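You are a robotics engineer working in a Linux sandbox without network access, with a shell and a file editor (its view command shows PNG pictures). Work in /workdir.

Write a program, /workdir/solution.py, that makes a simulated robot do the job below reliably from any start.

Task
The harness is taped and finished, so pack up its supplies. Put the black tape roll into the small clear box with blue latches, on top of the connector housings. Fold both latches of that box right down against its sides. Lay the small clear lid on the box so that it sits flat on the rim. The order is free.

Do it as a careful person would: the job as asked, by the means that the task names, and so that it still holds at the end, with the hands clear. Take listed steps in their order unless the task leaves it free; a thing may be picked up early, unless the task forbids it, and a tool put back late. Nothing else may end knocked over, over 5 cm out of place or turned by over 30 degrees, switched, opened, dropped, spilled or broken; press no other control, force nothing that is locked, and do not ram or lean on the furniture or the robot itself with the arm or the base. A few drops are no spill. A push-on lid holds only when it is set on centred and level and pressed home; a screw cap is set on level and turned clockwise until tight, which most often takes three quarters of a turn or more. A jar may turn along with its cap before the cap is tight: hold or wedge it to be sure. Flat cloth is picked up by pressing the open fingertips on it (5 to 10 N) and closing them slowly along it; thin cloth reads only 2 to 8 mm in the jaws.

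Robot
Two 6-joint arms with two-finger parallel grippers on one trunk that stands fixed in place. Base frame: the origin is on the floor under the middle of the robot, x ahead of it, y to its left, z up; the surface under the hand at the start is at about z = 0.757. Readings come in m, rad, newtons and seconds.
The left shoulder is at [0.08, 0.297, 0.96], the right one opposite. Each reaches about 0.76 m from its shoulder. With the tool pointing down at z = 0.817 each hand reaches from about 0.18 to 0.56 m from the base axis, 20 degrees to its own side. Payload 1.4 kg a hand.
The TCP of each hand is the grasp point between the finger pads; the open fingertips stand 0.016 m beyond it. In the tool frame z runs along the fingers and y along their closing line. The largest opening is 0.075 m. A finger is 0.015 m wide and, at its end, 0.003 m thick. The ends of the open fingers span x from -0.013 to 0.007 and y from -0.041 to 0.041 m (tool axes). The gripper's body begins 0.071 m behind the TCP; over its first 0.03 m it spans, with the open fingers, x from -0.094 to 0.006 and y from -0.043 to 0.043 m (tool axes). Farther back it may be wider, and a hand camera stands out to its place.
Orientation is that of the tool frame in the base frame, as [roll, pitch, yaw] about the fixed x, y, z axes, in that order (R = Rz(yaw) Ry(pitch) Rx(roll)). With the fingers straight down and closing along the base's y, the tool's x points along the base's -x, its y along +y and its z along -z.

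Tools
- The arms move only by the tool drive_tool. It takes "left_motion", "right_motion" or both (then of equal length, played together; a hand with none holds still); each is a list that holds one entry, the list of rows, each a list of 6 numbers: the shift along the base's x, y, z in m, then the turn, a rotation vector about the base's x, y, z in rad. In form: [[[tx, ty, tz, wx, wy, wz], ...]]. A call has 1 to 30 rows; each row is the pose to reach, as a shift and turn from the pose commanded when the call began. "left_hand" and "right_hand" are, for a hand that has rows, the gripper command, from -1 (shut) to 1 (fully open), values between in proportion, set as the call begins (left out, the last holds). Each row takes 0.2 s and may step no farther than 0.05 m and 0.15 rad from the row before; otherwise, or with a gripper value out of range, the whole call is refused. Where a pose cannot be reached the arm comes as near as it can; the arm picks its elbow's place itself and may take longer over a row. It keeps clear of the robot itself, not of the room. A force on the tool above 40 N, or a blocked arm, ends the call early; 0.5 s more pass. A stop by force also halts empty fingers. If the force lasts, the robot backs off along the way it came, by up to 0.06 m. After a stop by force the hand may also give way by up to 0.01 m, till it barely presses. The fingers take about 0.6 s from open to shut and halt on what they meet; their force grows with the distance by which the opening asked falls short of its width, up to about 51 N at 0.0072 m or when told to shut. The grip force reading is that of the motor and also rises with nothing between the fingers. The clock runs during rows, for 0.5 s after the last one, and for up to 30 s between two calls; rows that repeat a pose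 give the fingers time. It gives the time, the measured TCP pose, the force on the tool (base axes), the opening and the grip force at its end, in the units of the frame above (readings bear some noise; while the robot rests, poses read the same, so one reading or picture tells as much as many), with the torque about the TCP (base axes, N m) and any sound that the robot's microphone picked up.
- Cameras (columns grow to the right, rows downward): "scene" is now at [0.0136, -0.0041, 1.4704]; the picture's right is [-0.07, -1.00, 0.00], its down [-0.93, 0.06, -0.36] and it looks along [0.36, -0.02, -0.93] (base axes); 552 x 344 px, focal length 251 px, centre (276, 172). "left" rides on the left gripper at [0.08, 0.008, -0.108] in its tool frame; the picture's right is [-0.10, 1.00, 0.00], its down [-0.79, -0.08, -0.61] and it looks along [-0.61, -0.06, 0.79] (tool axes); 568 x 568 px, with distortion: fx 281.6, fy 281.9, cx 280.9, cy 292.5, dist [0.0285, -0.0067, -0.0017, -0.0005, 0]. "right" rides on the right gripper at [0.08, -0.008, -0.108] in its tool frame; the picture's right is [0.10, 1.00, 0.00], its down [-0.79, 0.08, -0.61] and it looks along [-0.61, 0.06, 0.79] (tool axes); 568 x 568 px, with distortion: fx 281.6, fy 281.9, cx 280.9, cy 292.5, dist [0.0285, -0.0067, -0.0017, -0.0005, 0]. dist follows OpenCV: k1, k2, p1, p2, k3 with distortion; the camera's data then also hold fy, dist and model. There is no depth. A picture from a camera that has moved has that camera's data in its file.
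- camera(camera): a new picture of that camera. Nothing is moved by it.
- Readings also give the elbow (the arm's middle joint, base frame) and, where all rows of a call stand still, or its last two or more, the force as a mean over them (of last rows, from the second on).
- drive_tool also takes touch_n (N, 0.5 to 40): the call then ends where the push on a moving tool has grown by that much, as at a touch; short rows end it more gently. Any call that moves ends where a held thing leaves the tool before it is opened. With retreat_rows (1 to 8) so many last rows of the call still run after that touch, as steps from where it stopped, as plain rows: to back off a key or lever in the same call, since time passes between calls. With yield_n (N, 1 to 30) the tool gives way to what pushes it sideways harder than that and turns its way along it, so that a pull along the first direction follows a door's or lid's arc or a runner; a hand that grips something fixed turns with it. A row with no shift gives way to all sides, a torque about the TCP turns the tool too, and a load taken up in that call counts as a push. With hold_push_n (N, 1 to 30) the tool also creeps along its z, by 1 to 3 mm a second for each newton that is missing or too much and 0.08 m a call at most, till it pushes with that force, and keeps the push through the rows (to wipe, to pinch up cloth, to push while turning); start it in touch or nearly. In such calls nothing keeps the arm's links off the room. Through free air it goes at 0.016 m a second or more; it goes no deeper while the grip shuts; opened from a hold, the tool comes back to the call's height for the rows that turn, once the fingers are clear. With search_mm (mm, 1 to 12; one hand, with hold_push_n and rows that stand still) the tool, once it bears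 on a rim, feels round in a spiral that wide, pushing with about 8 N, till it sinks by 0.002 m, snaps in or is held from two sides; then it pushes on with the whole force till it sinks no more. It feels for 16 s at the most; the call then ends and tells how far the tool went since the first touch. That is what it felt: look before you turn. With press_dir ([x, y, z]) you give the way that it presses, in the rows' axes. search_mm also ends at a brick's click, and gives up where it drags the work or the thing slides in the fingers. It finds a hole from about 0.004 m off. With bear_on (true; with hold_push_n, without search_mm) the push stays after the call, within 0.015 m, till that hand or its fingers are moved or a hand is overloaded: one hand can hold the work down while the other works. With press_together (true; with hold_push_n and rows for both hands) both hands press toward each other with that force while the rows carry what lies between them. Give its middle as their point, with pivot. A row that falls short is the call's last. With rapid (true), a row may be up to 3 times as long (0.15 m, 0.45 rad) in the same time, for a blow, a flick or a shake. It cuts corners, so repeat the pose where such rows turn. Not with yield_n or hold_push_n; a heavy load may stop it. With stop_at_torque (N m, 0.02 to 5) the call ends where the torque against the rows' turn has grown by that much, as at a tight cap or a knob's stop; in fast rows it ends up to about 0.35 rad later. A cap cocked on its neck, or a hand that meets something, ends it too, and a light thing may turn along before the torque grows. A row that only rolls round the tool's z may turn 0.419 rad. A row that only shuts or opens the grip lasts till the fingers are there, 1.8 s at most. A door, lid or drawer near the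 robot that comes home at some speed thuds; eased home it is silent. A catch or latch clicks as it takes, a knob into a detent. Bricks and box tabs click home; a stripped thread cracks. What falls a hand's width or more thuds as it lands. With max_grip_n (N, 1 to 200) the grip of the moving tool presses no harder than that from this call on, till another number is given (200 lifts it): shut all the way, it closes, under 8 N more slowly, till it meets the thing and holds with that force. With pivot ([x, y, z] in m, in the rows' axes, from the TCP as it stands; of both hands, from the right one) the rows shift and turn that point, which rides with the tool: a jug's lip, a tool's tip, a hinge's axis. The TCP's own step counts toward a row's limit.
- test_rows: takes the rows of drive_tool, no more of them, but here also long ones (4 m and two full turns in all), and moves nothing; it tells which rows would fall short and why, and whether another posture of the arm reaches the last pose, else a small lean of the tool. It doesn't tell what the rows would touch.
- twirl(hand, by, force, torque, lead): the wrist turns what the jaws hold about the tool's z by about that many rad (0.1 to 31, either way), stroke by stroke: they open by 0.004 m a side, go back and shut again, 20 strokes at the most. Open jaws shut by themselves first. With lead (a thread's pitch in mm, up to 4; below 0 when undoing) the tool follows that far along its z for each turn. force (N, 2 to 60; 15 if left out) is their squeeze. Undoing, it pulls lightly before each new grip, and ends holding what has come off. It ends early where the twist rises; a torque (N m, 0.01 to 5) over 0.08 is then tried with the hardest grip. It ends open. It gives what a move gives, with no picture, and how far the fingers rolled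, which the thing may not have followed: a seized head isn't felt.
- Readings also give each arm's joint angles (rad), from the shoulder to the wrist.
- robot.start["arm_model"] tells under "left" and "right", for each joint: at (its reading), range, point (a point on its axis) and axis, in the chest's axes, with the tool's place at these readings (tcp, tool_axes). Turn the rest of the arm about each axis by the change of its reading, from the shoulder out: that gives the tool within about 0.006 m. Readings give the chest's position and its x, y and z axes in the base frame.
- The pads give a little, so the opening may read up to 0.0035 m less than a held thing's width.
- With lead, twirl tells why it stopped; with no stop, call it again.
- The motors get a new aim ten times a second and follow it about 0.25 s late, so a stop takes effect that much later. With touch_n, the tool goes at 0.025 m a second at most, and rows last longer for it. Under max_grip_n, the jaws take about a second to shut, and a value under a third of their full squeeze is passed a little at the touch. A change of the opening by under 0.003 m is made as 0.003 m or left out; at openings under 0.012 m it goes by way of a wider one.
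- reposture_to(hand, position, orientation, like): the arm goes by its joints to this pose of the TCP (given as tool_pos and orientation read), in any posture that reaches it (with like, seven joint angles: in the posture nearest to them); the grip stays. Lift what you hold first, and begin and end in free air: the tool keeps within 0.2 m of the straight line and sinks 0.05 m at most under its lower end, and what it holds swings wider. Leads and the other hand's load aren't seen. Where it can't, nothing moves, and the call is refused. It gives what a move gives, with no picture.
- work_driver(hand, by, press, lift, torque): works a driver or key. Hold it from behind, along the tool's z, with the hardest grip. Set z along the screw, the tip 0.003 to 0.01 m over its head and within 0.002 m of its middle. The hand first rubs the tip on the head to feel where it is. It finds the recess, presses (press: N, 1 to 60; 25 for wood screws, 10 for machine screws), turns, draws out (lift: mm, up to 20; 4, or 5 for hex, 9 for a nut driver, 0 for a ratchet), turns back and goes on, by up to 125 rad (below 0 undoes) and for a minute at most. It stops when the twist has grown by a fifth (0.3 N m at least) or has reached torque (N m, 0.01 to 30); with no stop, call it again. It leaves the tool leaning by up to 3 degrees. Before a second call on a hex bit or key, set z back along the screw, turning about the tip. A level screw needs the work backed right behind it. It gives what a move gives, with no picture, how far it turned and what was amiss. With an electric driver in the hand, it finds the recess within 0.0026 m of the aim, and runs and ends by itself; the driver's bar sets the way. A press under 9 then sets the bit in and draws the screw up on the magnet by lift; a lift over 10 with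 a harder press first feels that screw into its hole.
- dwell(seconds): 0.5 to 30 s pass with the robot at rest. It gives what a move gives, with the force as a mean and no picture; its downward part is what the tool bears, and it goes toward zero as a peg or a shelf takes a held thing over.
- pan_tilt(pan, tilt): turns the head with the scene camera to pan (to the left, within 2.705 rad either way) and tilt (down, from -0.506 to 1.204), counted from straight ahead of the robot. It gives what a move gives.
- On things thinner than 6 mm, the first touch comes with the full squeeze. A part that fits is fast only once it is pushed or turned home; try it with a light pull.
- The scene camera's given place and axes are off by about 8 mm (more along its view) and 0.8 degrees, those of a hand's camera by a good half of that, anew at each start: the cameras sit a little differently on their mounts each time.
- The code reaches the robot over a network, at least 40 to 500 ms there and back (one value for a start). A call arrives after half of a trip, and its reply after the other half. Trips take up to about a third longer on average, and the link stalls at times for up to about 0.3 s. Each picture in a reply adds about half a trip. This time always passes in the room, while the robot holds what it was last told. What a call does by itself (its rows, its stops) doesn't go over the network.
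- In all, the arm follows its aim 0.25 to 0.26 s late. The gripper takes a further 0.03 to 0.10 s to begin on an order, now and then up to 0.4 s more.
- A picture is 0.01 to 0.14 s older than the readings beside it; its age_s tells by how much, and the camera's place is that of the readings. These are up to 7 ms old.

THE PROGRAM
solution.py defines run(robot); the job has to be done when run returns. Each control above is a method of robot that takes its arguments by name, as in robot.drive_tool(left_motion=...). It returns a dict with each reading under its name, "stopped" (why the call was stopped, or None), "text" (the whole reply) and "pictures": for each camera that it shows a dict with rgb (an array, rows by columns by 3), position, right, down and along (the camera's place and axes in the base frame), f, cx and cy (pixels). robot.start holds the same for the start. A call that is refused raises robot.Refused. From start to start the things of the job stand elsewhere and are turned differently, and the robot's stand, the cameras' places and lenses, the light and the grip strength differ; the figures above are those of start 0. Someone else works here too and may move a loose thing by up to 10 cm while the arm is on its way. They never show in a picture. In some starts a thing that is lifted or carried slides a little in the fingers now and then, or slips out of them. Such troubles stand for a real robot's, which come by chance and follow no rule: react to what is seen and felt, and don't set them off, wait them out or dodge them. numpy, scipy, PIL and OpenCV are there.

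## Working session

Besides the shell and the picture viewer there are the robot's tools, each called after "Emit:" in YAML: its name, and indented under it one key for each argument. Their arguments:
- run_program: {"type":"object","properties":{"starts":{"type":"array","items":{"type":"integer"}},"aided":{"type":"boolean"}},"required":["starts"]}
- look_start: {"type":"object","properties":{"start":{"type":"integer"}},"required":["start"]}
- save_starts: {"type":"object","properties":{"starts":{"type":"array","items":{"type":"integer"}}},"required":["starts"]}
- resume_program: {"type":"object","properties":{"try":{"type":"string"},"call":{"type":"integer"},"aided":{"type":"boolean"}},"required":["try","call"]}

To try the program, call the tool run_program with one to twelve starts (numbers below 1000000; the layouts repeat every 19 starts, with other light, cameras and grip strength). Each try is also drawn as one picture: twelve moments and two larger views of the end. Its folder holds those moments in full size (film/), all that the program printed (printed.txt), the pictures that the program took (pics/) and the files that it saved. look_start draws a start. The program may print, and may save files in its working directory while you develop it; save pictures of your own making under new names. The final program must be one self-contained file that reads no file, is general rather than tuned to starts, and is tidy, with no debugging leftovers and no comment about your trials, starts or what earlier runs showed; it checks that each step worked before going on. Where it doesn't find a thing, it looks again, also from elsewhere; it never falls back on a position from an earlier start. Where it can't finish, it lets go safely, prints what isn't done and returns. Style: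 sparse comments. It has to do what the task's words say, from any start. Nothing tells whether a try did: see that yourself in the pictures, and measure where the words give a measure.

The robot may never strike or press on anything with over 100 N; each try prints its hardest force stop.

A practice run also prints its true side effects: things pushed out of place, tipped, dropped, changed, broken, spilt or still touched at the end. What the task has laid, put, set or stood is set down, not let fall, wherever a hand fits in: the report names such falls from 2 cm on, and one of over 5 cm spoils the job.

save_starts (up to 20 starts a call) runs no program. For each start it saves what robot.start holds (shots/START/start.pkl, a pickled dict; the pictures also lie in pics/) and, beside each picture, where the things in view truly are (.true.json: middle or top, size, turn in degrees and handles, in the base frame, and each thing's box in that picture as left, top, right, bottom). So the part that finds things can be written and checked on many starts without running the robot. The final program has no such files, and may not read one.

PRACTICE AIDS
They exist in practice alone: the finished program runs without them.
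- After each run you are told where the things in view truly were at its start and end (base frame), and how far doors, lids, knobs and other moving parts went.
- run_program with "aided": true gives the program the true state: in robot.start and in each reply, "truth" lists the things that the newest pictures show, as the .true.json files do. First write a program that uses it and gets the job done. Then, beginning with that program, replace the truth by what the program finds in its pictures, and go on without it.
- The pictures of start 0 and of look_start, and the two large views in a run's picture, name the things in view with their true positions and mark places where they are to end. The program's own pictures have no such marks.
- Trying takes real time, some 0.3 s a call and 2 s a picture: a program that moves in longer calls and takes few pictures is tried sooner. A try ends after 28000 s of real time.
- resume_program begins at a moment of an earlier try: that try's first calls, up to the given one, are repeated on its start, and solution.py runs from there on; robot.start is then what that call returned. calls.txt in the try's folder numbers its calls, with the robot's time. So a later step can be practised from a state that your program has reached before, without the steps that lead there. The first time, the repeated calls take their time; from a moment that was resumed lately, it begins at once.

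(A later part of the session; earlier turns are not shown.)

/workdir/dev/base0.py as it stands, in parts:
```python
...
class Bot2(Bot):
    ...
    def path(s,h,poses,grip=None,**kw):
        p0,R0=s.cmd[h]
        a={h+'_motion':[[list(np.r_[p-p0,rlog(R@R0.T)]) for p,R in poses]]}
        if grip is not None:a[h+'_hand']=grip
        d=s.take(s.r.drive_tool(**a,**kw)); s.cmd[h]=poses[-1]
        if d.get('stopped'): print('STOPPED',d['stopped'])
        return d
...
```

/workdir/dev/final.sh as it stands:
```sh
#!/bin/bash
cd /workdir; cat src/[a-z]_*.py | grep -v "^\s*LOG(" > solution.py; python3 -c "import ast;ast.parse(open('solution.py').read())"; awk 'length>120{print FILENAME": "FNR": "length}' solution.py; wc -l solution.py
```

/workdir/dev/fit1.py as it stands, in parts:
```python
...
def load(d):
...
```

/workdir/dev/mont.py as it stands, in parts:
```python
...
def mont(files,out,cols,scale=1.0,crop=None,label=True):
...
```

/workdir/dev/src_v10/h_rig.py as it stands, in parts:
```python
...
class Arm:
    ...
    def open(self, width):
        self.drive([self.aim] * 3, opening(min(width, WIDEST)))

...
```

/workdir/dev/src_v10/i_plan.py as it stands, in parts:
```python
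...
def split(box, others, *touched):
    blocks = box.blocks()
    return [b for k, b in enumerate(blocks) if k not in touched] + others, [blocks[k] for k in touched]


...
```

Emit:
run_program:
  starts: [423,424,425,426,427,428,429]
  aided: true

```text
start 423: the program ran to its end; ended at 614 s after 332 calls; force stops 0; side effects: none; picture: runs/072_start423/film.png
truly, at the start (base frame, m): left latch of the small parts box middle [0.561, 0.076, 0.83], turned to 180.0 degrees (shut 0.0, open 180.0); right latch of the small parts box middle [0.495, -0.031, 0.83], turned to 180.0 degrees (shut 0.0, open 180.0); insulating tape middle [0.586, -0.164, 0.775], turned 111.0 degrees; small parts box middle [0.528, 0.022, 0.794], turned -122.0 degrees; small box lid middle [0.415, -0.149, 0.777], turned 133.0 degrees; small box rim top [0.528, 0.022, 0.821], turned -122.0 degrees; connector housing middle [0.473, 0.021, 0.775], turned 166.0 degrees; connector housing middle [0.489, 0.046, 0.775], turned 145.0 degrees; connector housing middle [0.505, 0.072, 0.775], turned -121.0 degrees; grey lead terminal farther from the olive bench middle [0.519, -0.213, 0.768], turned 166.0 degrees; connector housing middle [0.515, 0.03, 0.775], turned -103.0 degrees; connector housing middle [0.499, 0.004, 0.775], turned -23.0 degrees; connector housing middle [0.531, 0.056, 0.775], turned 127.0 degrees; 6-way harness connector middle [0.56, 0.171, 0.771], turned -134.0 degrees; connector housing middle [0.525, -0.012, 0.775], turned -13.0 degrees; small black harness plug middle [0.542, 0.255, 0.769], turned 132.0 degrees
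truly, at the end (base frame, m): left latch of the small parts box middle [0.567, 0.078, 0.801], turned to -0.0 degrees (shut 0.0, open 180.0); right latch of the small parts box middle [0.5, -0.033, 0.801], turned to -0.0 degrees (shut 0.0, open 180.0); insulating tape middle [0.531, 0.019, 0.789], turned 127.0 degrees; small parts box middle [0.533, 0.022, 0.794], turned -121.0 degrees; small box lid middle [0.533, 0.021, 0.832], turned 60.0 degrees; small box rim top [0.533, 0.022, 0.821], turned -121.0 degrees
truly, parts that move: left latch of the small parts box turns from 0 (shut) to 180 (open) degrees: 180 at the start, -0 to 180 on the way, -0 at the end; right latch of the small parts box turns from 0 (shut) to 180 (open) degrees: 180 at the start, -0 to 180 on the way, -0 at the end; tester power switch turns from -22 (shut) to 22 (open) degrees: -22 at the start, -22 to -22 on the way, -22 at the end; test button slides from 0 (shut) to 4 (open) mm: -0 at the start, -0 to -0 on the way, -0 at the end
[] []  lid 1 1 z 65 yaw 1 tilt 0

start 424: the program ran to its end; ended at 726 s after 363 calls; force stops 0; side effects: none; picture: runs/072_start424/film.png
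truly, at the start (base frame, m): left latch of the small parts box middle [0.558, -0.036, 0.814], turned to 180.0 degrees (shut 0.0, open 180.0); right latch of the small parts box middle [0.459, -0.114, 0.814], turned to 180.0 degrees (shut 0.0, open 180.0); insulating tape middle [0.43, -0.342, 0.759], turned 21.0 degrees; small parts box middle [0.508, -0.075, 0.778], turned -142.0 degrees; small box lid middle [0.354, -0.142, 0.76], turned -49.0 degrees; small box rim top [0.508, -0.075, 0.805], turned -142.0 degrees; connector housing middle [0.475, -0.082, 0.759], turned -43.0 degrees; connector housing middle [0.494, -0.106, 0.759], turned -33.0 degrees; connector housing middle [0.456, -0.058, 0.759], turned 146.0 degrees; connector housing middle [0.513, -0.13, 0.759], turned -165.0 degrees; grey lead terminal farther from the olive bench middle [0.496, -0.312, 0.752], turned 159.0 degrees; connector housing middle [0.499, -0.063, 0.759], turned -123.0 degrees; connector housing middle [0.518, -0.087, 0.759], turned -142.0 degrees; connector housing middle [0.48, -0.039, 0.759], turned 125.0 degrees; connector housing middle [0.537, -0.111, 0.759], turned -73.0 degrees; connector housing middle [0.504, -0.02, 0.759], turned -141.0 degrees
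truly, at the end (base frame, m): left latch of the small parts box middle [0.576, -0.044, 0.784], turned to -0.0 degrees (shut 0.0, open 180.0); right latch of the small parts box middle [0.475, -0.126, 0.784], turned to -0.0 degrees (shut 0.0, open 180.0); insulating tape middle [0.525, -0.086, 0.773], turned 21.0 degrees; small parts box middle [0.525, -0.085, 0.778], turned -141.0 degrees; small box lid middle [0.527, -0.087, 0.815], turned 39.0 degrees; small box rim top [0.525, -0.085, 0.805], turned -141.0 degrees; small plug housing middle [0.546, -0.597, 0.767], turned 105.0 degrees; small plug housing middle [0.544, -0.608, 0.767], turned 156.0 degrees; grey lead terminal farther from the olive bench middle [0.496, -0.312, 0.752], turned 159.0 degrees; small plug housing middle [0.554, -0.616, 0.772], turned -174.0 degrees; small plug housing middle [0.556, -0.584, 0.758], turned 38.0 degrees; small plug housing middle [0.57, -0.582, 0.772], turned 171.0 degrees; small plug housing middle [0.567, -0.606, 0.772], turned -146.0 degrees; small plug housing middle [0.57, -0.582, 0.762], turned -75.0 degrees; small plug housing middle [0.564, -0.63, 0.772], turned 1.0 degrees
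truly, parts that move: left latch of the small parts box turns from 0 (shut) to 180 (open) degrees: 180 at the start, -0 to 180 on the way, -0 at the end; right latch of the small parts box turns from 0 (shut) to 180 (open) degrees: 180 at the start, -0 to 180 on the way, -0 at the end; tester power switch turns from -22 (shut) to 22 (open) degrees: -22 at the start, -22 to -22 on the way, -22 at the end; test button slides from 0 (shut) to 4 (open) mm: -0 at the start, -0 to -0 on the way, -0 at the end
['a latch did not go far enough.'] []  lid -0 3 z 65 yaw 0 tilt 0

start 425: the program ran to its end; ended at 831 s after 381 calls; force stops 0; side effects: none; picture: runs/072_start425/film.png
truly, at the start (base frame, m): left latch of the small parts box middle [0.632, -0.07, 0.819], turned to 180.0 degrees (shut 0.0, open 180.0); right latch of the small parts box middle [0.531, 0.005, 0.819], turned to 180.0 degrees (shut 0.0, open 180.0); insulating tape middle [0.591, -0.216, 0.764], turned 13.0 degrees; small parts box middle [0.582, -0.033, 0.783], turned 143.0 degrees; small box lid middle [0.342, -0.174, 0.765], turned 113.0 degrees; small box rim top [0.582, -0.033, 0.81], turned 143.0 degrees; connector housing middle [0.53, -0.051, 0.764], turned 120.0 degrees; grey lead terminal farther from the olive bench middle [0.516, -0.263, 0.757], turned 160.0 degrees; connector housing middle [0.554, -0.069, 0.764], turned -148.0 degrees; connector housing middle [0.548, -0.027, 0.764], turned -108.0 degrees; connector housing middle [0.579, -0.088, 0.764], turned -103.0 degrees; connector housing middle [0.572, -0.045, 0.764], turned 143.0 degrees; connector housing middle [0.566, -0.002, 0.764], turned -118.0 degrees; connector housing middle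 [0.597, -0.063, 0.764], turned -59.0 degrees; connector housing middle [0.591, -0.02, 0.764], turned 162.0 degrees; grey lead middle [0.611, -0.169, 0.756]
truly, at the end (base frame, m): left latch of the small parts box middle [0.635, -0.071, 0.79], turned to -0.0 degrees (shut 0.0, open 180.0); right latch of the small parts box middle [0.532, 0.008, 0.79], turned to -0.0 degrees (shut 0.0, open 180.0); insulating tape middle [0.581, -0.032, 0.778], turned 43.0 degrees; small parts box middle [0.584, -0.031, 0.783], turned 143.0 degrees; small box lid middle [0.584, -0.031, 0.82], turned 142.0 degrees; small box rim top [0.584, -0.031, 0.81], turned 143.0 degrees; small plug housing middle [0.576, -0.548, 0.771], turned 105.0 degrees
truly, parts that move: left latch of the small parts box turns from 0 (shut) to 180 (open) degrees: 180 at the start, -0 to 180 on the way, -0 at the end; right latch of the small parts box turns from 0 (shut) to 180 (open) degrees: 180 at the start, -0 to 180 on the way, -0 at the end; test button slides from 0 (shut) to 4 (open) mm: -0 at the start, -0 to -0 on the way, -0 at the end; tester power switch turns from -22 (shut) to 22 (open) degrees: -22 at the start, -22 to -22 on the way, -22 at the end
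[] []  lid 0 0 z 65 yaw -1 tilt 0

start 426: the program ran to its end; ended at 836 s after 420 calls; force stops 0; side effects: none; picture: runs/072_start426/film.png
truly, at the start (base frame, m): left latch of the small parts box middle [0.626, 0.016, 0.815], turned to 180.0 degrees (shut 0.0, open 180.0); right latch of the small parts box middle [0.509, 0.062, 0.815], turned to 180.0 degrees (shut 0.0, open 180.0); insulating tape middle [0.502, -0.226, 0.76], turned 122.0 degrees; small parts box middle [0.567, 0.039, 0.779], turned 159.0 degrees; small box lid middle [0.378, -0.139, 0.761], turned -53.0 degrees; small box rim top [0.567, 0.039, 0.806], turned 159.0 degrees; connector housing middle [0.533, 0.036, 0.76], turned -92.0 degrees; connector housing middle [0.544, 0.064, 0.76], turned -103.0 degrees; connector housing middle [0.522, 0.007, 0.76], turned 136.0 degrees; connector housing middle [0.555, 0.092, 0.76], turned 87.0 degrees; connector housing middle [0.562, 0.025, 0.76], turned 158.0 degrees; 6-way harness connector middle [0.573, 0.184, 0.756], turned -130.0 degrees; connector housing middle [0.573, 0.053, 0.76], turned 178.0 degrees; connector housing middle [0.551, -0.004, 0.76], turned -132.0 degrees; connector housing middle [0.584, 0.081, 0.76], turned 66.0 degrees; small black harness plug middle [0.549, 0.268, 0.754], turned 135.0 degrees
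truly, at the end (base frame, m): left latch of the small parts box middle [0.627, 0.019, 0.786], turned to -0.0 degrees (shut 0.0, open 180.0); right latch of the small parts box middle [0.506, 0.066, 0.786], turned to -0.0 degrees (shut 0.0, open 180.0); insulating tape middle [0.565, 0.041, 0.774], turned 96.0 degrees; small parts box middle [0.567, 0.043, 0.779], turned 159.0 degrees; small box lid middle [0.562, 0.043, 0.816], turned -22.0 degrees; small box rim top [0.567, 0.043, 0.806], turned 159.0 degrees
truly, parts that move: left latch of the small parts box turns from 0 (shut) to 180 (open) degrees: 180 at the start, -0 to 180 on the way, -0 at the end; right latch of the small parts box turns from 0 (shut) to 180 (open) degrees: 180 at the start, -0 to 180 on the way, -0 at the end; tester power switch turns from -22 (shut) to 22 (open) degrees: -22 at the start, -22 to -22 on the way, -22 at the end; test button slides from 0 (shut) to 4 (open) mm: -0 at the start, -0 to -0 on the way, -0 at the end
['a thing slipped from the left hand.'] []  lid 5 2 z 65 yaw -1 tilt 0

start 427: the program ran to its end; ended at 570 s after 306 calls; force stops 0; side effects: none; picture: runs/072_start427/film.png
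truly, at the start (base frame, m): left latch of the small parts box middle [0.529, 0.062, 0.821], turned to 180.0 degrees (shut 0.0, open 180.0); right latch of the small parts box middle [0.481, -0.054, 0.821], turned to 180.0 degrees (shut 0.0, open 180.0); insulating tape middle [0.581, -0.181, 0.768], turned 152.0 degrees; small parts box middle [0.505, 0.004, 0.785], turned -113.0 degrees; small box lid middle [0.362, -0.182, 0.767], turned -137.0 degrees; small box rim top [0.505, 0.004, 0.812], turned -113.0 degrees; connector housing middle [0.451, -0.007, 0.766], turned 176.0 degrees; connector housing middle [0.463, 0.022, 0.766], turned 154.0 degrees; connector housing middle [0.475, 0.05, 0.766], turned -112.0 degrees; connector housing middle [0.479, -0.018, 0.766], turned -14.0 degrees; connector housing middle [0.491, 0.01, 0.766], turned -94.0 degrees; connector housing middle [0.503, 0.038, 0.766], turned 136.0 degrees; connector housing middle [0.508, -0.03, 0.766], turned -4.0 degrees; grey lead terminal farther from the olive bench middle [0.542, -0.237, 0.759], turned 166.0 degrees; connector housing middle [0.536, -0.042, 0.766], turned -136.0 degrees; connector housing middle [0.519, -0.002, 0.766], turned -113.0 degrees
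truly, at the end (base frame, m): left latch of the small parts box middle [0.537, 0.059, 0.792], turned to -0.0 degrees (shut 0.0, open 180.0); right latch of the small parts box middle [0.483, -0.06, 0.792], turned to -0.0 degrees (shut 0.0, open 180.0); insulating tape middle [0.51, 0.0, 0.781], turned 152.0 degrees; small parts box middle [0.51, 0.0, 0.785], turned -114.0 degrees; small box lid middle [0.509, -0.001, 0.822], turned -114.0 degrees; small box rim top [0.51, 0.0, 0.812], turned -114.0 degrees
truly, parts that move: left latch of the small parts box turns from 0 (shut) to 180 (open) degrees: 180 at the start, -0 to 180 on the way, -0 at the end; right latch of the small parts box turns from 0 (shut) to 180 (open) degrees: 180 at the start, -0 to 180 on the way, -0 at the end; test button slides from 0 (shut) to 4 (open) mm: -0 at the start, -0 to -0 on the way, -0 at the end; tester power switch turns from -22 (shut) to 22 (open) degrees: -22 at the start, -22 to -22 on the way, -22 at the end
[] []  lid 1 -1 z 65 yaw 0 tilt 0

start 428: the program ran to its end; ended at 578 s after 326 calls; force stops 0; side effects: none; picture: runs/072_start428/film.png
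truly, at the start (base frame, m): left latch of the small parts box middle [0.472, 0.183, 0.82], turned to 180.0 degrees (shut 0.0, open 180.0); right latch of the small parts box middle [0.423, 0.067, 0.82], turned to 180.0 degrees (shut 0.0, open 180.0); insulating tape middle [0.626, 0.014, 0.766], turned 121.0 degrees; small parts box middle [0.448, 0.125, 0.784], turned -113.0 degrees; small box lid middle [0.346, -0.06, 0.766], turned 24.0 degrees; small box rim top [0.448, 0.125, 0.811], turned -113.0 degrees; connector housing middle [0.417, 0.171, 0.765], turned -112.0 degrees; connector housing middle [0.406, 0.143, 0.765], turned 154.0 degrees; connector housing middle [0.394, 0.115, 0.765], turned 175.0 degrees; connector housing middle [0.446, 0.159, 0.765], turned 136.0 degrees; connector housing middle [0.434, 0.131, 0.765], turned -94.0 degrees; connector housing middle [0.422, 0.103, 0.765], turned -14.0 degrees; connector housing middle [0.474, 0.147, 0.765], turned 45.0 degrees; connector housing middle [0.462, 0.119, 0.765], turned -113.0 degrees; connector housing middle [0.45, 0.091, 0.765], turned -4.0 degrees; connector housing middle [0.502, 0.135, 0.765], turned 1.0 degrees
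truly, at the end (base frame, m): left latch of the small parts box middle [0.477, 0.187, 0.791], turned to -0.0 degrees (shut 0.0, open 180.0); right latch of the small parts box middle [0.424, 0.068, 0.791], turned to -0.0 degrees (shut 0.0, open 180.0); insulating tape middle [0.45, 0.128, 0.779], turned 150.0 degrees; small parts box middle [0.45, 0.128, 0.784], turned -114.0 degrees; small box lid middle [0.45, 0.126, 0.821], turned 66.0 degrees; small box rim top [0.45, 0.128, 0.811], turned -114.0 degrees
truly, parts that move: left latch of the small parts box turns from 0 (shut) to 180 (open) degrees: 180 at the start, -0 to 180 on the way, -0 at the end; right latch of the small parts box turns from 0 (shut) to 180 (open) degrees: 180 at the start, -0 to 180 on the way, -0 at the end; tester power switch turns from -22 (shut) to 22 (open) degrees: -22 at the start, -22 to -22 on the way, -22 at the end; test button slides from 0 (shut) to 4 (open) mm: -0 at the start, -0 to -0 on the way, -0 at the end
[] []  lid 2 1 z 65 yaw 0 tilt 0

start 429: the program ran to its end; ended at 886 s after 447 calls; force stops 0; side effects: none; picture: runs/072_start429/film.png
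truly, at the start (base frame, m): left latch of the small parts box middle [0.505, 0.084, 0.832], turned to 180.0 degrees (shut 0.0, open 180.0); right latch of the small parts box middle [0.386, 0.042, 0.832], turned to 180.0 degrees (shut 0.0, open 180.0); insulating tape middle [0.552, -0.168, 0.779], turned -31.0 degrees; small parts box middle [0.446, 0.063, 0.796], turned -161.0 degrees; small box lid middle [0.421, -0.237, 0.778], turned 43.0 degrees; small box rim top [0.446, 0.063, 0.823], turned -161.0 degrees; connector housing middle [0.432, 0.01, 0.777], turned 176.0 degrees; connector housing middle [0.422, 0.039, 0.777], turned -52.0 degrees; grey lead terminal farther from the olive bench middle [0.515, -0.208, 0.77], turned 168.0 degrees; connector housing middle [0.461, 0.02, 0.777], turned -92.0 degrees; connector housing middle [0.412, 0.067, 0.777], turned -62.0 degrees; connector housing middle [0.451, 0.049, 0.777], turned -161.0 degrees; connector housing middle [0.49, 0.03, 0.777], turned -47.0 degrees; connector housing middle [0.402, 0.096, 0.777], turned 127.0 degrees; connector housing middle [0.441, 0.077, 0.777], turned -142.0 degrees; connector housing middle [0.48, 0.059, 0.777], turned -3.0 degrees
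truly, at the end (base frame, m): left latch of the small parts box middle [0.505, 0.081, 0.803], turned to -0.0 degrees (shut 0.0, open 180.0); right latch of the small parts box middle [0.383, 0.037, 0.803], turned to -0.0 degrees (shut 0.0, open 180.0); insulating tape middle [0.442, 0.058, 0.792], turned -12.0 degrees; small parts box middle [0.444, 0.059, 0.796], turned -160.0 degrees; small box lid middle [0.444, 0.059, 0.833], turned 20.0 degrees; small box rim top [0.444, 0.059, 0.823], turned -160.0 degrees
truly, parts that move: left latch of the small parts box turns from 0 (shut) to 180 (open) degrees: 180 at the start, -0 to 180 on the way, -0 at the end; right latch of the small parts box turns from 0 (shut) to 180 (open) degrees: 180 at the start, -0 to 180 on the way, -0 at the end; test button slides from 0 (shut) to 4 (open) mm: -0 at the start, -0 to -0 on the way, -0 at the end; tester power switch turns from -22 (shut) to 22 (open) degrees: -22 at the start, -22 to -22 on the way, -22 at the end
['the box is not as it was expected.', 'the box is not as it was expected.'] []  lid 0 0 z 65 yaw 0 tilt 0
```

```bash
cd /workdir && bash dev/final.sh && python3 dev/unused.py; grep -n "LOG\|truth\|pickle\|open(\"" solution.py; rm -rf dev/src_v11; cp -r src dev/src_v11; cp solution.py dev/final_v3.py; python3 -c "import solution; print(solution.run)"; rm -rf __pycache__
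```

```text
2035 solution.py
unused def run
unused attrs set()
undefined set()
<function run at 0x7f53d9020720>
```

Emit:
run_program:
  starts: [500,501,502,503,504,505,506]

```text
start 500: the program ran to its end; ended at 679 s after 352 calls; force stops 0; side effects: none; picture: runs/073_start500/film.png
truly, at the start (base frame, m): left latch of the small parts box middle [0.558, -0.036, 0.814], turned to 180.0 degrees (shut 0.0, open 180.0); right latch of the small parts box middle [0.459, -0.114, 0.814], turned to 180.0 degrees (shut 0.0, open 180.0); insulating tape middle [0.43, -0.342, 0.759], turned 21.0 degrees; small parts box middle [0.508, -0.075, 0.778], turned -142.0 degrees; small box lid middle [0.354, -0.142, 0.76], turned -49.0 degrees; small box rim top [0.508, -0.075, 0.805], turned -142.0 degrees; connector housing middle [0.456, -0.058, 0.759], turned 146.0 degrees; connector housing middle [0.48, -0.039, 0.759], turned 125.0 degrees; connector housing middle [0.475, -0.082, 0.759], turned -43.0 degrees; connector housing middle [0.504, -0.02, 0.759], turned -141.0 degrees; grey lead terminal farther from the olive bench middle [0.496, -0.312, 0.752], turned 159.0 degrees; connector housing middle [0.499, -0.063, 0.759], turned -123.0 degrees; connector housing middle [0.494, -0.106, 0.759], turned -33.0 degrees; connector housing middle [0.513, -0.13, 0.759], turned -165.0 degrees; connector housing middle [0.523, -0.044, 0.759], turned 107.0 degrees; connector housing middle [0.518, -0.087, 0.759], turned -142.0 degrees
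truly, at the end (base frame, m): left latch of the small parts box middle [0.568, -0.037, 0.784], turned to -0.0 degrees (shut 0.0, open 180.0); right latch of the small parts box middle [0.464, -0.115, 0.784], turned to -0.0 degrees (shut 0.0, open 180.0); insulating tape middle [0.515, -0.077, 0.773], turned 17.0 degrees; small parts box middle [0.516, -0.076, 0.778], turned -143.0 degrees; small box lid middle [0.517, -0.078, 0.815], turned 36.0 degrees; small box rim top [0.516, -0.076, 0.805], turned -143.0 degrees; small plug housing middle [0.546, -0.597, 0.767], turned 105.0 degrees; small plug housing middle [0.544, -0.608, 0.767], turned 156.0 degrees; grey lead terminal farther from the olive bench middle [0.496, -0.312, 0.752], turned 159.0 degrees; small plug housing middle [0.554, -0.616, 0.772], turned -174.0 degrees; small plug housing middle [0.556, -0.584, 0.758], turned 38.0 degrees; small plug housing middle [0.57, -0.582, 0.772], turned 171.0 degrees; small plug housing middle [0.567, -0.606, 0.772], turned -146.0 degrees; small plug housing middle [0.57, -0.582, 0.762], turned -75.0 degrees; small plug housing middle [0.564, -0.63, 0.772], turned 1.0 degrees
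truly, parts that move: left latch of the small parts box turns from 0 (shut) to 180 (open) degrees: 180 at the start, -0 to 180 on the way, -0 at the end; right latch of the small parts box turns from 0 (shut) to 180 (open) degrees: 180 at the start, -0 to 180 on the way, -0 at the end; tester power switch turns from -22 (shut) to 22 (open) degrees: -22 at the start, -22 to -22 on the way, -22 at the end; test button slides from 0 (shut) to 4 (open) mm: -0 at the start, -0 to -0 on the way, -0 at the end
Setback: the box is not as it was expected.

start 501: the program ran to its end; ended at 1099 s after 555 calls; force stops 0; side effects: none; picture: runs/073_start501/film.png
truly, at the start (base frame, m): left latch of the small parts box middle [0.632, -0.07, 0.819], turned to 180.0 degrees (shut 0.0, open 180.0); right latch of the small parts box middle [0.531, 0.005, 0.819], turned to 180.0 degrees (shut 0.0, open 180.0); insulating tape middle [0.591, -0.216, 0.764], turned 13.0 degrees; small parts box middle [0.582, -0.033, 0.783], turned 143.0 degrees; small box lid middle [0.342, -0.174, 0.765], turned 113.0 degrees; small box rim top [0.582, -0.033, 0.81], turned 143.0 degrees; connector housing middle [0.53, -0.051, 0.764], turned 120.0 degrees; grey lead terminal farther from the olive bench middle [0.516, -0.263, 0.757], turned 160.0 degrees; connector housing middle [0.554, -0.069, 0.764], turned -148.0 degrees; connector housing middle [0.548, -0.027, 0.764], turned -108.0 degrees; connector housing middle [0.579, -0.088, 0.764], turned -103.0 degrees; connector housing middle [0.572, -0.045, 0.764], turned 143.0 degrees; connector housing middle [0.566, -0.002, 0.764], turned -118.0 degrees; connector housing middle [0.597, -0.063, 0.764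], turned -59.0 degrees; connector housing middle [0.591, -0.02, 0.764], turned 162.0 degrees; grey lead middle [0.611, -0.169, 0.756]
truly, at the end (base frame, m): left latch of the small parts box middle [0.64, -0.073, 0.79], turned to -0.0 degrees (shut 0.0, open 180.0); right latch of the small parts box middle [0.538, 0.008, 0.79], turned to -0.0 degrees (shut 0.0, open 180.0); insulating tape middle [0.592, -0.031, 0.784], turned 43.0 degrees; small parts box middle [0.589, -0.033, 0.783], turned 142.0 degrees; small box lid middle [0.589, -0.031, 0.82], turned 143.0 degrees; small box rim top [0.589, -0.033, 0.81], turned 142.0 degrees; small plug housing middle [0.574, -0.558, 0.77], turned 157.0 degrees
truly, parts that move: left latch of the small parts box turns from 0 (shut) to 180 (open) degrees: 180 at the start, -0 to 180 on the way, -0 at the end; right latch of the small parts box turns from 0 (shut) to 180 (open) degrees: 180 at the start, -0 to 180 on the way, -0 at the end; test button slides from 0 (shut) to 4 (open) mm: -0 at the start, -0 to -0 on the way, -0 at the end; tester power switch turns from -22 (shut) to 22 (open) degrees: -22 at the start, -22 to -22 on the way, -22 at the end
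Setback: a pose is out of the right arm's reach.
Setback: the box is not as it was expected.
Setback: the left arm did not get through: out of reach.

start 502: the program ran to its end; ended at 949 s after 397 calls; force stops 0; side effects: none; picture: runs/073_start502/film.png
truly, at the start (base frame, m): left latch of the small parts box middle [0.626, 0.016, 0.815], turned to 180.0 degrees (shut 0.0, open 180.0); right latch of the small parts box middle [0.509, 0.061, 0.815], turned to 180.0 degrees (shut 0.0, open 180.0); insulating tape middle [0.502, -0.226, 0.76], turned 122.0 degrees; small parts box middle [0.567, 0.039, 0.779], turned 159.0 degrees; small box lid middle [0.378, -0.139, 0.761], turned -53.0 degrees; small box rim top [0.567, 0.039, 0.806], turned 159.0 degrees; connector housing middle [0.522, 0.007, 0.76], turned 136.0 degrees; grey lead terminal farther from the olive bench middle [0.57, -0.205, 0.753], turned 170.0 degrees; connector housing middle [0.551, -0.004, 0.76], turned -132.0 degrees; connector housing middle [0.533, 0.036, 0.76], turned -92.0 degrees; connector housing middle [0.579, -0.015, 0.76], turned -87.0 degrees; connector housing middle [0.562, 0.024, 0.76], turned 158.0 degrees; connector housing middle [0.544, 0.064, 0.76], turned -103.0 degrees; connector housing middle [0.59, 0.013, 0.76], turned -43.0 degrees; connector housing middle [0.573, 0.053, 0.76], turned 178.0 degrees; connector housing middle [0.555, 0.092, 0.76], turned 87.0 degrees
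truly, at the end (base frame, m): left latch of the small parts box middle [0.628, 0.014, 0.786], turned to -0.0 degrees (shut 0.0, open 180.0); right latch of the small parts box middle [0.507, 0.063, 0.786], turned to -0.0 degrees (shut 0.0, open 180.0); insulating tape middle [0.567, 0.039, 0.774], turned 145.0 degrees; small parts box middle [0.568, 0.039, 0.779], turned 158.0 degrees; small box lid middle [0.567, 0.038, 0.816], turned -22.0 degrees; small box rim top [0.568, 0.039, 0.806], turned 158.0 degrees
truly, parts that move: left latch of the small parts box turns from 0 (shut) to 180 (open) degrees: 180 at the start, -0 to 180 on the way, -0 at the end; right latch of the small parts box turns from 0 (shut) to 180 (open) degrees: 180 at the start, -0 to 180 on the way, -0 at the end; tester power switch turns from -22 (shut) to 22 (open) degrees: -22 at the start, -22 to -22 on the way, -22 at the end; test button slides from 0 (shut) to 4 (open) mm: -0 at the start, -0 to -0 on the way, -0 at the end
Setback: the box is not as it was expected.

start 503: the program ran to its end; ended at 629 s after 341 calls; force stops 0; side effects: none; picture: runs/073_start503/film.png
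truly, at the start (base frame, m): left latch of the small parts box middle [0.529, 0.062, 0.821], turned to 180.0 degrees (shut 0.0, open 180.0); right latch of the small parts box middle [0.481, -0.054, 0.821], turned to 180.0 degrees (shut 0.0, open 180.0); insulating tape middle [0.581, -0.181, 0.768], turned 152.0 degrees; small parts box middle [0.505, 0.004, 0.785], turned -113.0 degrees; small box lid middle [0.362, -0.182, 0.767], turned -137.0 degrees; small box rim top [0.505, 0.004, 0.812], turned -113.0 degrees; connector housing middle [0.475, 0.05, 0.766], turned -112.0 degrees; connector housing middle [0.463, 0.022, 0.766], turned 154.0 degrees; connector housing middle [0.451, -0.007, 0.766], turned 176.0 degrees; connector housing middle [0.479, -0.018, 0.766], turned -14.0 degrees; connector housing middle [0.503, 0.038, 0.766], turned 136.0 degrees; connector housing middle [0.491, 0.01, 0.766], turned -94.0 degrees; connector housing middle [0.508, -0.03, 0.766], turned -4.0 degrees; connector housing middle [0.531, 0.026, 0.766], turned 46.0 degrees; connector housing middle [0.536, -0.042, 0.766], turned -136.0 degrees; connector housing middle [0.519, -0.002, 0.766], turned -113.0 degrees
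truly, at the end (base frame, m): left latch of the small parts box middle [0.532, 0.058, 0.792], turned to -0.0 degrees (shut 0.0, open 180.0); right latch of the small parts box middle [0.478, -0.06, 0.792], turned to -0.0 degrees (shut 0.0, open 180.0); insulating tape middle [0.509, 0.002, 0.781], turned 152.0 degrees; small parts box middle [0.505, -0.001, 0.785], turned -114.0 degrees; small box lid middle [0.505, -0.004, 0.822], turned -114.0 degrees; small box rim top [0.505, -0.001, 0.812], turned -114.0 degrees
truly, parts that move: left latch of the small parts box turns from 0 (shut) to 180 (open) degrees: 180 at the start, -0 to 180 on the way, -0 at the end; right latch of the small parts box turns from 0 (shut) to 180 (open) degrees: 180 at the start, -0 to 180 on the way, -0 at the end; tester power switch turns from -22 (shut) to 22 (open) degrees: -22 at the start, -22 to -22 on the way, -22 at the end; test button slides from 0 (shut) to 4 (open) mm: -0 at the start, -0 to -0 on the way, -0 at the end
Setback: the lid is not where it was seen.

start 504: the program ran to its end; ended at 689 s after 312 calls; force stops 0; side effects: none; picture: runs/073_start504/film.png
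truly, at the start (base frame, m): left latch of the small parts box middle [0.472, 0.183, 0.82], turned to 180.0 degrees (shut 0.0, open 180.0); right latch of the small parts box middle [0.423, 0.067, 0.82], turned to 180.0 degrees (shut 0.0, open 180.0); insulating tape middle [0.626, 0.014, 0.766], turned 121.0 degrees; small parts box middle [0.448, 0.125, 0.784], turned -113.0 degrees; small box lid middle [0.346, -0.06, 0.766], turned 24.0 degrees; small box rim top [0.448, 0.125, 0.811], turned -113.0 degrees; connector housing middle [0.417, 0.171, 0.765], turned -112.0 degrees; connector housing middle [0.406, 0.143, 0.765], turned 154.0 degrees; connector housing middle [0.394, 0.115, 0.765], turned 175.0 degrees; connector housing middle [0.446, 0.159, 0.765], turned 136.0 degrees; connector housing middle [0.434, 0.131, 0.765], turned -94.0 degrees; connector housing middle [0.422, 0.103, 0.765], turned -14.0 degrees; connector housing middle [0.474, 0.147, 0.765], turned 45.0 degrees; connector housing middle [0.462, 0.119, 0.765], turned -113.0 degrees; connector housing middle [0.45, 0.091, 0.765], turned -4.0 degrees; connector housing middle [0.502, 0.135, 0.765], turned 1.0 degrees
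truly, at the end (base frame, m): left latch of the small parts box middle [0.474, 0.186, 0.791], turned to -0.0 degrees (shut 0.0, open 180.0); right latch of the small parts box middle [0.42, 0.067, 0.791], turned to -0.0 degrees (shut 0.0, open 180.0); insulating tape middle [0.444, 0.127, 0.779], turned 151.0 degrees; small parts box middle [0.447, 0.126, 0.784], turned -114.0 degrees; small box lid middle [0.445, 0.125, 0.821], turned 65.0 degrees; small box rim top [0.447, 0.126, 0.811], turned -114.0 degrees
truly, parts that move: left latch of the small parts box turns from 0 (shut) to 180 (open) degrees: 180 at the start, -0 to 180 on the way, -0 at the end; right latch of the small parts box turns from 0 (shut) to 180 (open) degrees: 180 at the start, -0 to 180 on the way, -0 at the end; tester power switch turns from -22 (shut) to 22 (open) degrees: -22 at the start, -22 to -22 on the way, -22 at the end; test button slides from 0 (shut) to 4 (open) mm: -0 at the start, -0 to -0 on the way, -0 at the end

start 505: the program ran to its end; ended at 608 s after 336 calls; force stops 0; side effects: none; picture: runs/073_start505/film.png
truly, at the start (base frame, m): left latch of the small parts box middle [0.505, 0.084, 0.832], turned to 180.0 degrees (shut 0.0, open 180.0); right latch of the small parts box middle [0.386, 0.042, 0.832], turned to 180.0 degrees (shut 0.0, open 180.0); insulating tape middle [0.552, -0.168, 0.779], turned -31.0 degrees; small parts box middle [0.446, 0.063, 0.796], turned -161.0 degrees; small box lid middle [0.421, -0.237, 0.778], turned 43.0 degrees; small box rim top [0.446, 0.063, 0.823], turned -161.0 degrees; connector housing middle [0.432, 0.01, 0.777], turned 176.0 degrees; connector housing middle [0.422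, 0.039, 0.777], turned -52.0 degrees; connector housing middle [0.412, 0.067, 0.777], turned -62.0 degrees; connector housing middle [0.461, 0.02, 0.777], turned -92.0 degrees; connector housing middle [0.451, 0.049, 0.777], turned -161.0 degrees; connector housing middle [0.402, 0.096, 0.777], turned 127.0 degrees; connector housing middle [0.441, 0.077, 0.777], turned -142.0 degrees; connector housing middle [0.49, 0.03, 0.777], turned -47.0 degrees; connector housing middle [0.431, 0.106, 0.777], turned 106.0 degrees; connector housing middle [0.48, 0.059, 0.777], turned -3.0 degrees
truly, at the end (base frame, m): left latch of the small parts box middle [0.511, 0.083, 0.803], turned to -0.0 degrees (shut 0.0, open 180.0); right latch of the small parts box middle [0.389, 0.039, 0.803], turned to -0.0 degrees (shut 0.0, open 180.0); insulating tape middle [0.447, 0.06, 0.792], turned -15.0 degrees; small parts box middle [0.45, 0.061, 0.796], turned -160.0 degrees; small box lid middle [0.45, 0.063, 0.833], turned 20.0 degrees; small box rim top [0.45, 0.061, 0.823], turned -160.0 degrees
truly, parts that move: left latch of the small parts box turns from 0 (shut) to 180 (open) degrees: 180 at the start, -0 to 180 on the way, -0 at the end; right latch of the small parts box turns from 0 (shut) to 180 (open) degrees: 180 at the start, -0 to 180 on the way, -0 at the end; test button slides from 0 (shut) to 4 (open) mm: -0 at the start, -0 to -0 on the way, -0 at the end; tester power switch turns from -22 (shut) to 22 (open) degrees: -22 at the start, -22 to -22 on the way, -22 at the end

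start 506: the program ran to its end; ended at 801 s after 400 calls; force stops 0; side effects: none; picture: runs/073_start506/film.png
truly, at the start (base frame, m): left latch of the small parts box middle [0.5, 0.098, 0.816], turned to 180.0 degrees (shut 0.0, open 180.0); right latch of the small parts box middle [0.558, -0.014, 0.816], turned to 180.0 degrees (shut 0.0, open 180.0); insulating tape middle [0.644, -0.121, 0.763], turned -42.0 degrees; small parts box middle [0.529, 0.042, 0.78], turned -62.0 degrees; small box lid middle [0.329, -0.186, 0.763], turned 16.0 degrees; small box rim top [0.529, 0.042, 0.808], turned -62.0 degrees; connector housing middle [0.474, 0.048, 0.762], turned -62.0 degrees; connector housing middle [0.501, 0.062, 0.762], turned -174.0 degrees; connector housing middle [0.488, 0.021, 0.762], turned -155.0 degrees; connector housing middle [0.528, 0.076, 0.762], turned 96.0 degrees; connector housing middle [0.515, 0.035, 0.762], turned -43.0 degrees; connector housing middle [0.503, -0.006, 0.762], turned -134.0 degrees; connector housing middle [0.542, 0.049, 0.762], turned -63.0 degrees; connector housing middle [0.555, 0.091, 0.762], turned 52.0 degrees; connector housing middle [0.53, 0.008, 0.762], turned 36.0 degrees; 6-way harness connector middle [0.564, 0.21, 0.757], turned -133.0 degrees
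truly, at the end (base frame, m): left latch of the small parts box middle [0.495, 0.1, 0.787], turned to -0.0 degrees (shut 0.0, open 180.0); right latch of the small parts box middle [0.559, -0.013, 0.787], turned to -0.0 degrees (shut 0.0, open 180.0); insulating tape middle [0.525, 0.04, 0.776], turned 5.0 degrees; small parts box middle [0.527, 0.044, 0.78], turned -60.0 degrees; small box lid middle [0.523, 0.043, 0.818], turned -60.0 degrees; small box rim top [0.527, 0.044, 0.808], turned -60.0 degrees
truly, parts that move: left latch of the small parts box turns from 0 (shut) to 180 (open) degrees: 180 at the start, -0 to 180 on the way, -0 at the end; right latch of the small parts box turns from 0 (shut) to 180 (open) degrees: 180 at the start, -0 to 180 on the way, -0 at the end; tester power switch turns from -22 (shut) to 22 (open) degrees: -22 at the start, -22 to -22 on the way, -22 at the end; test button slides from 0 (shut) to 4 (open) mm: -0 at the start, -0 to -0 on the way, -0 at the end
```

```bash
cd /workdir && ls runs/073_start501/pics | grep png | tail -24 | tr '\n' ' '; python3 - <<'E'
import glob,cv2,sys,json,numpy as np
sys.path.insert(0,'dev');from mont import mont
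fs=sorted(glob.glob('runs/073_start501/pics/*.png'))[-27:]
ims=[]
for f in fs:
    im=cv2.imread(f);j=json.load(open(f[:-4]+'.json'))
    d=np.array([0.589,-0.033,0.785])-j['position'];l=np.array([d@j['right'],d@j['down'],d@j['along']])
    if l[2]<0.05: continue
    u,v=l[:2]/l[2]*j['f']+[j['cx'],j['cy']]
    if not(60<u<500 and 40<v<330): continue
    k=l[2]*5.5;M=np.array([[k,0,160-k*u],[0,k,160-k*v]]);c=cv2.warpAffine(im,M,(320,320),flags=cv2.INTER_CUBIC)
    cv2.putText(c,f.split('/')[-1][:-4],(3,14),0,0.5,(0,0,255),1);ims.append(c)
mont(ims[:15],'dev/a.png',5)
E
```

```text
497_right.png 508_right.png 529_left.png 531_left.png 534_left.png 536_left.png 539_right.png 542_right.png 544_right.png 549_right.png 552_right.png 563_right.png 565_left.png 567_left.png 569_left.png 574_left.png 589_left.png 591_left.png 594_left.png 596_left.png 601_right.png 603_right.png 606_right.png 608_right.png 
```

View /workdir/dev/a.png

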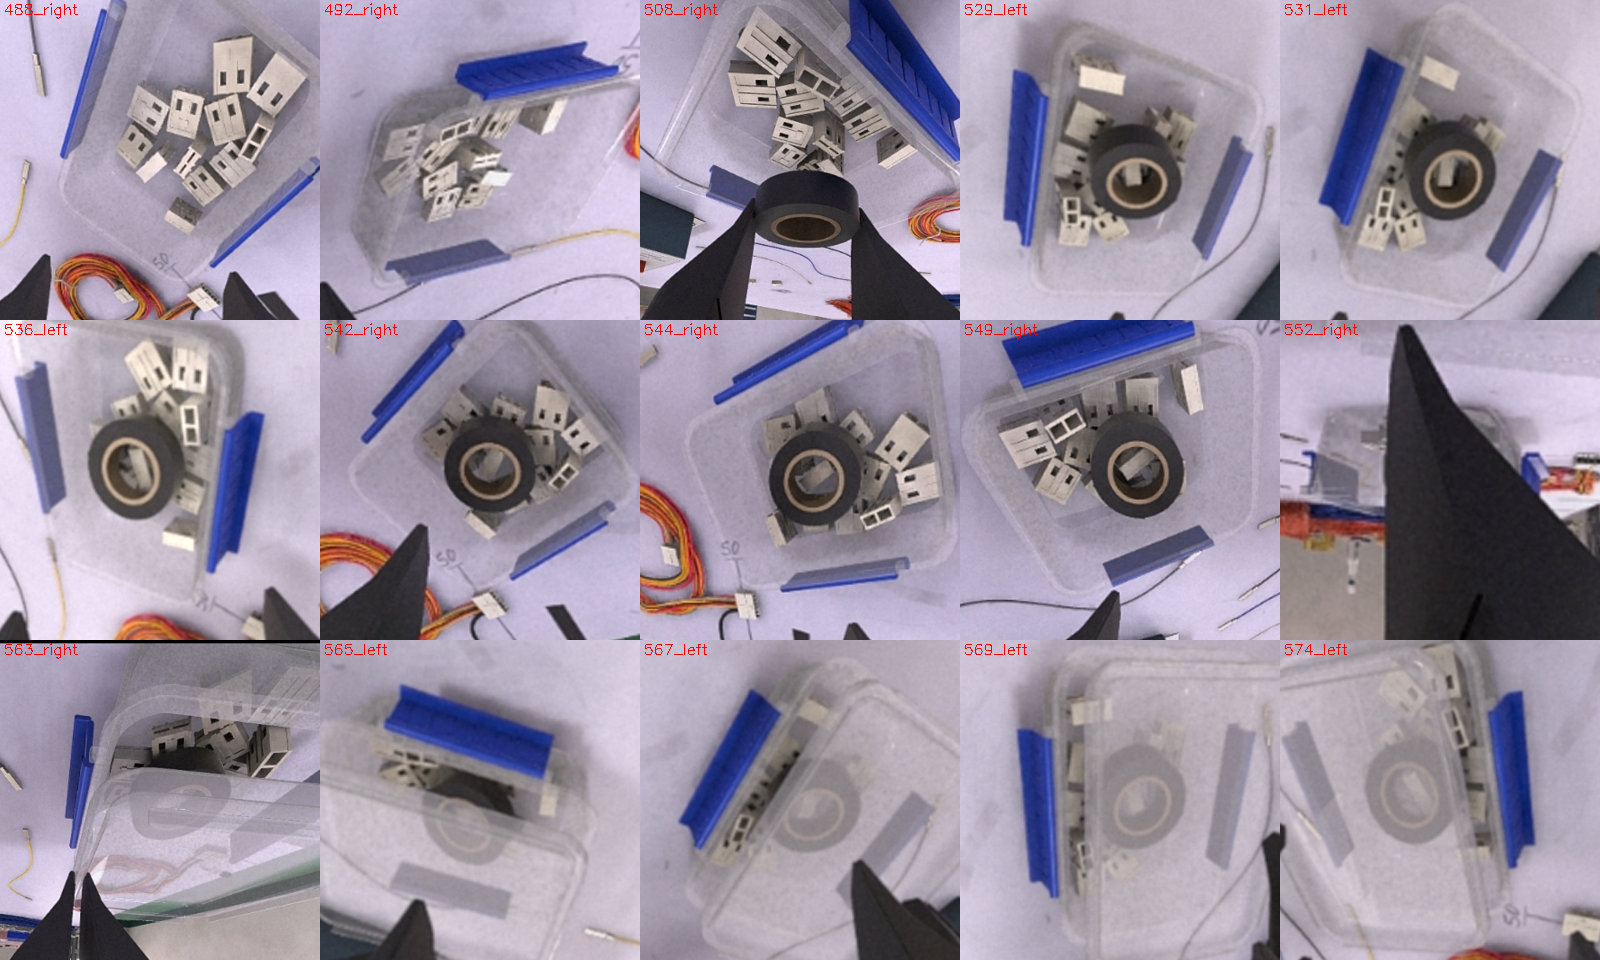

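```bash
cd /workdir && python3 - <<'E'
import glob,cv2,sys,json,numpy as np
sys.path.insert(0,'dev');from mont import mont
fs=sorted(glob.glob('runs/073_start501/pics/*.png'))[30:-27]
ims=[]
for f in fs:
    im=cv2.imread(f);c=cv2.resize(im[:400,34:534],(200,160),interpolation=cv2.INTER_AREA)
    cv2.putText(c,f.split('/')[-1][:-4],(3,14),0,0.5,(0,0,255),1);ims.append(c)
print(len(ims));mont(ims,'dev/a.png',9)
E
head -5 runs/073_start501/calls.txt | cut -c1-200
```

```text
62
1 4.2 s drive_tool
2 7.9 s drive_tool
3 9.3 s pan_tilt
4 9.5 s camera
5 13.1 s drive_tool
```

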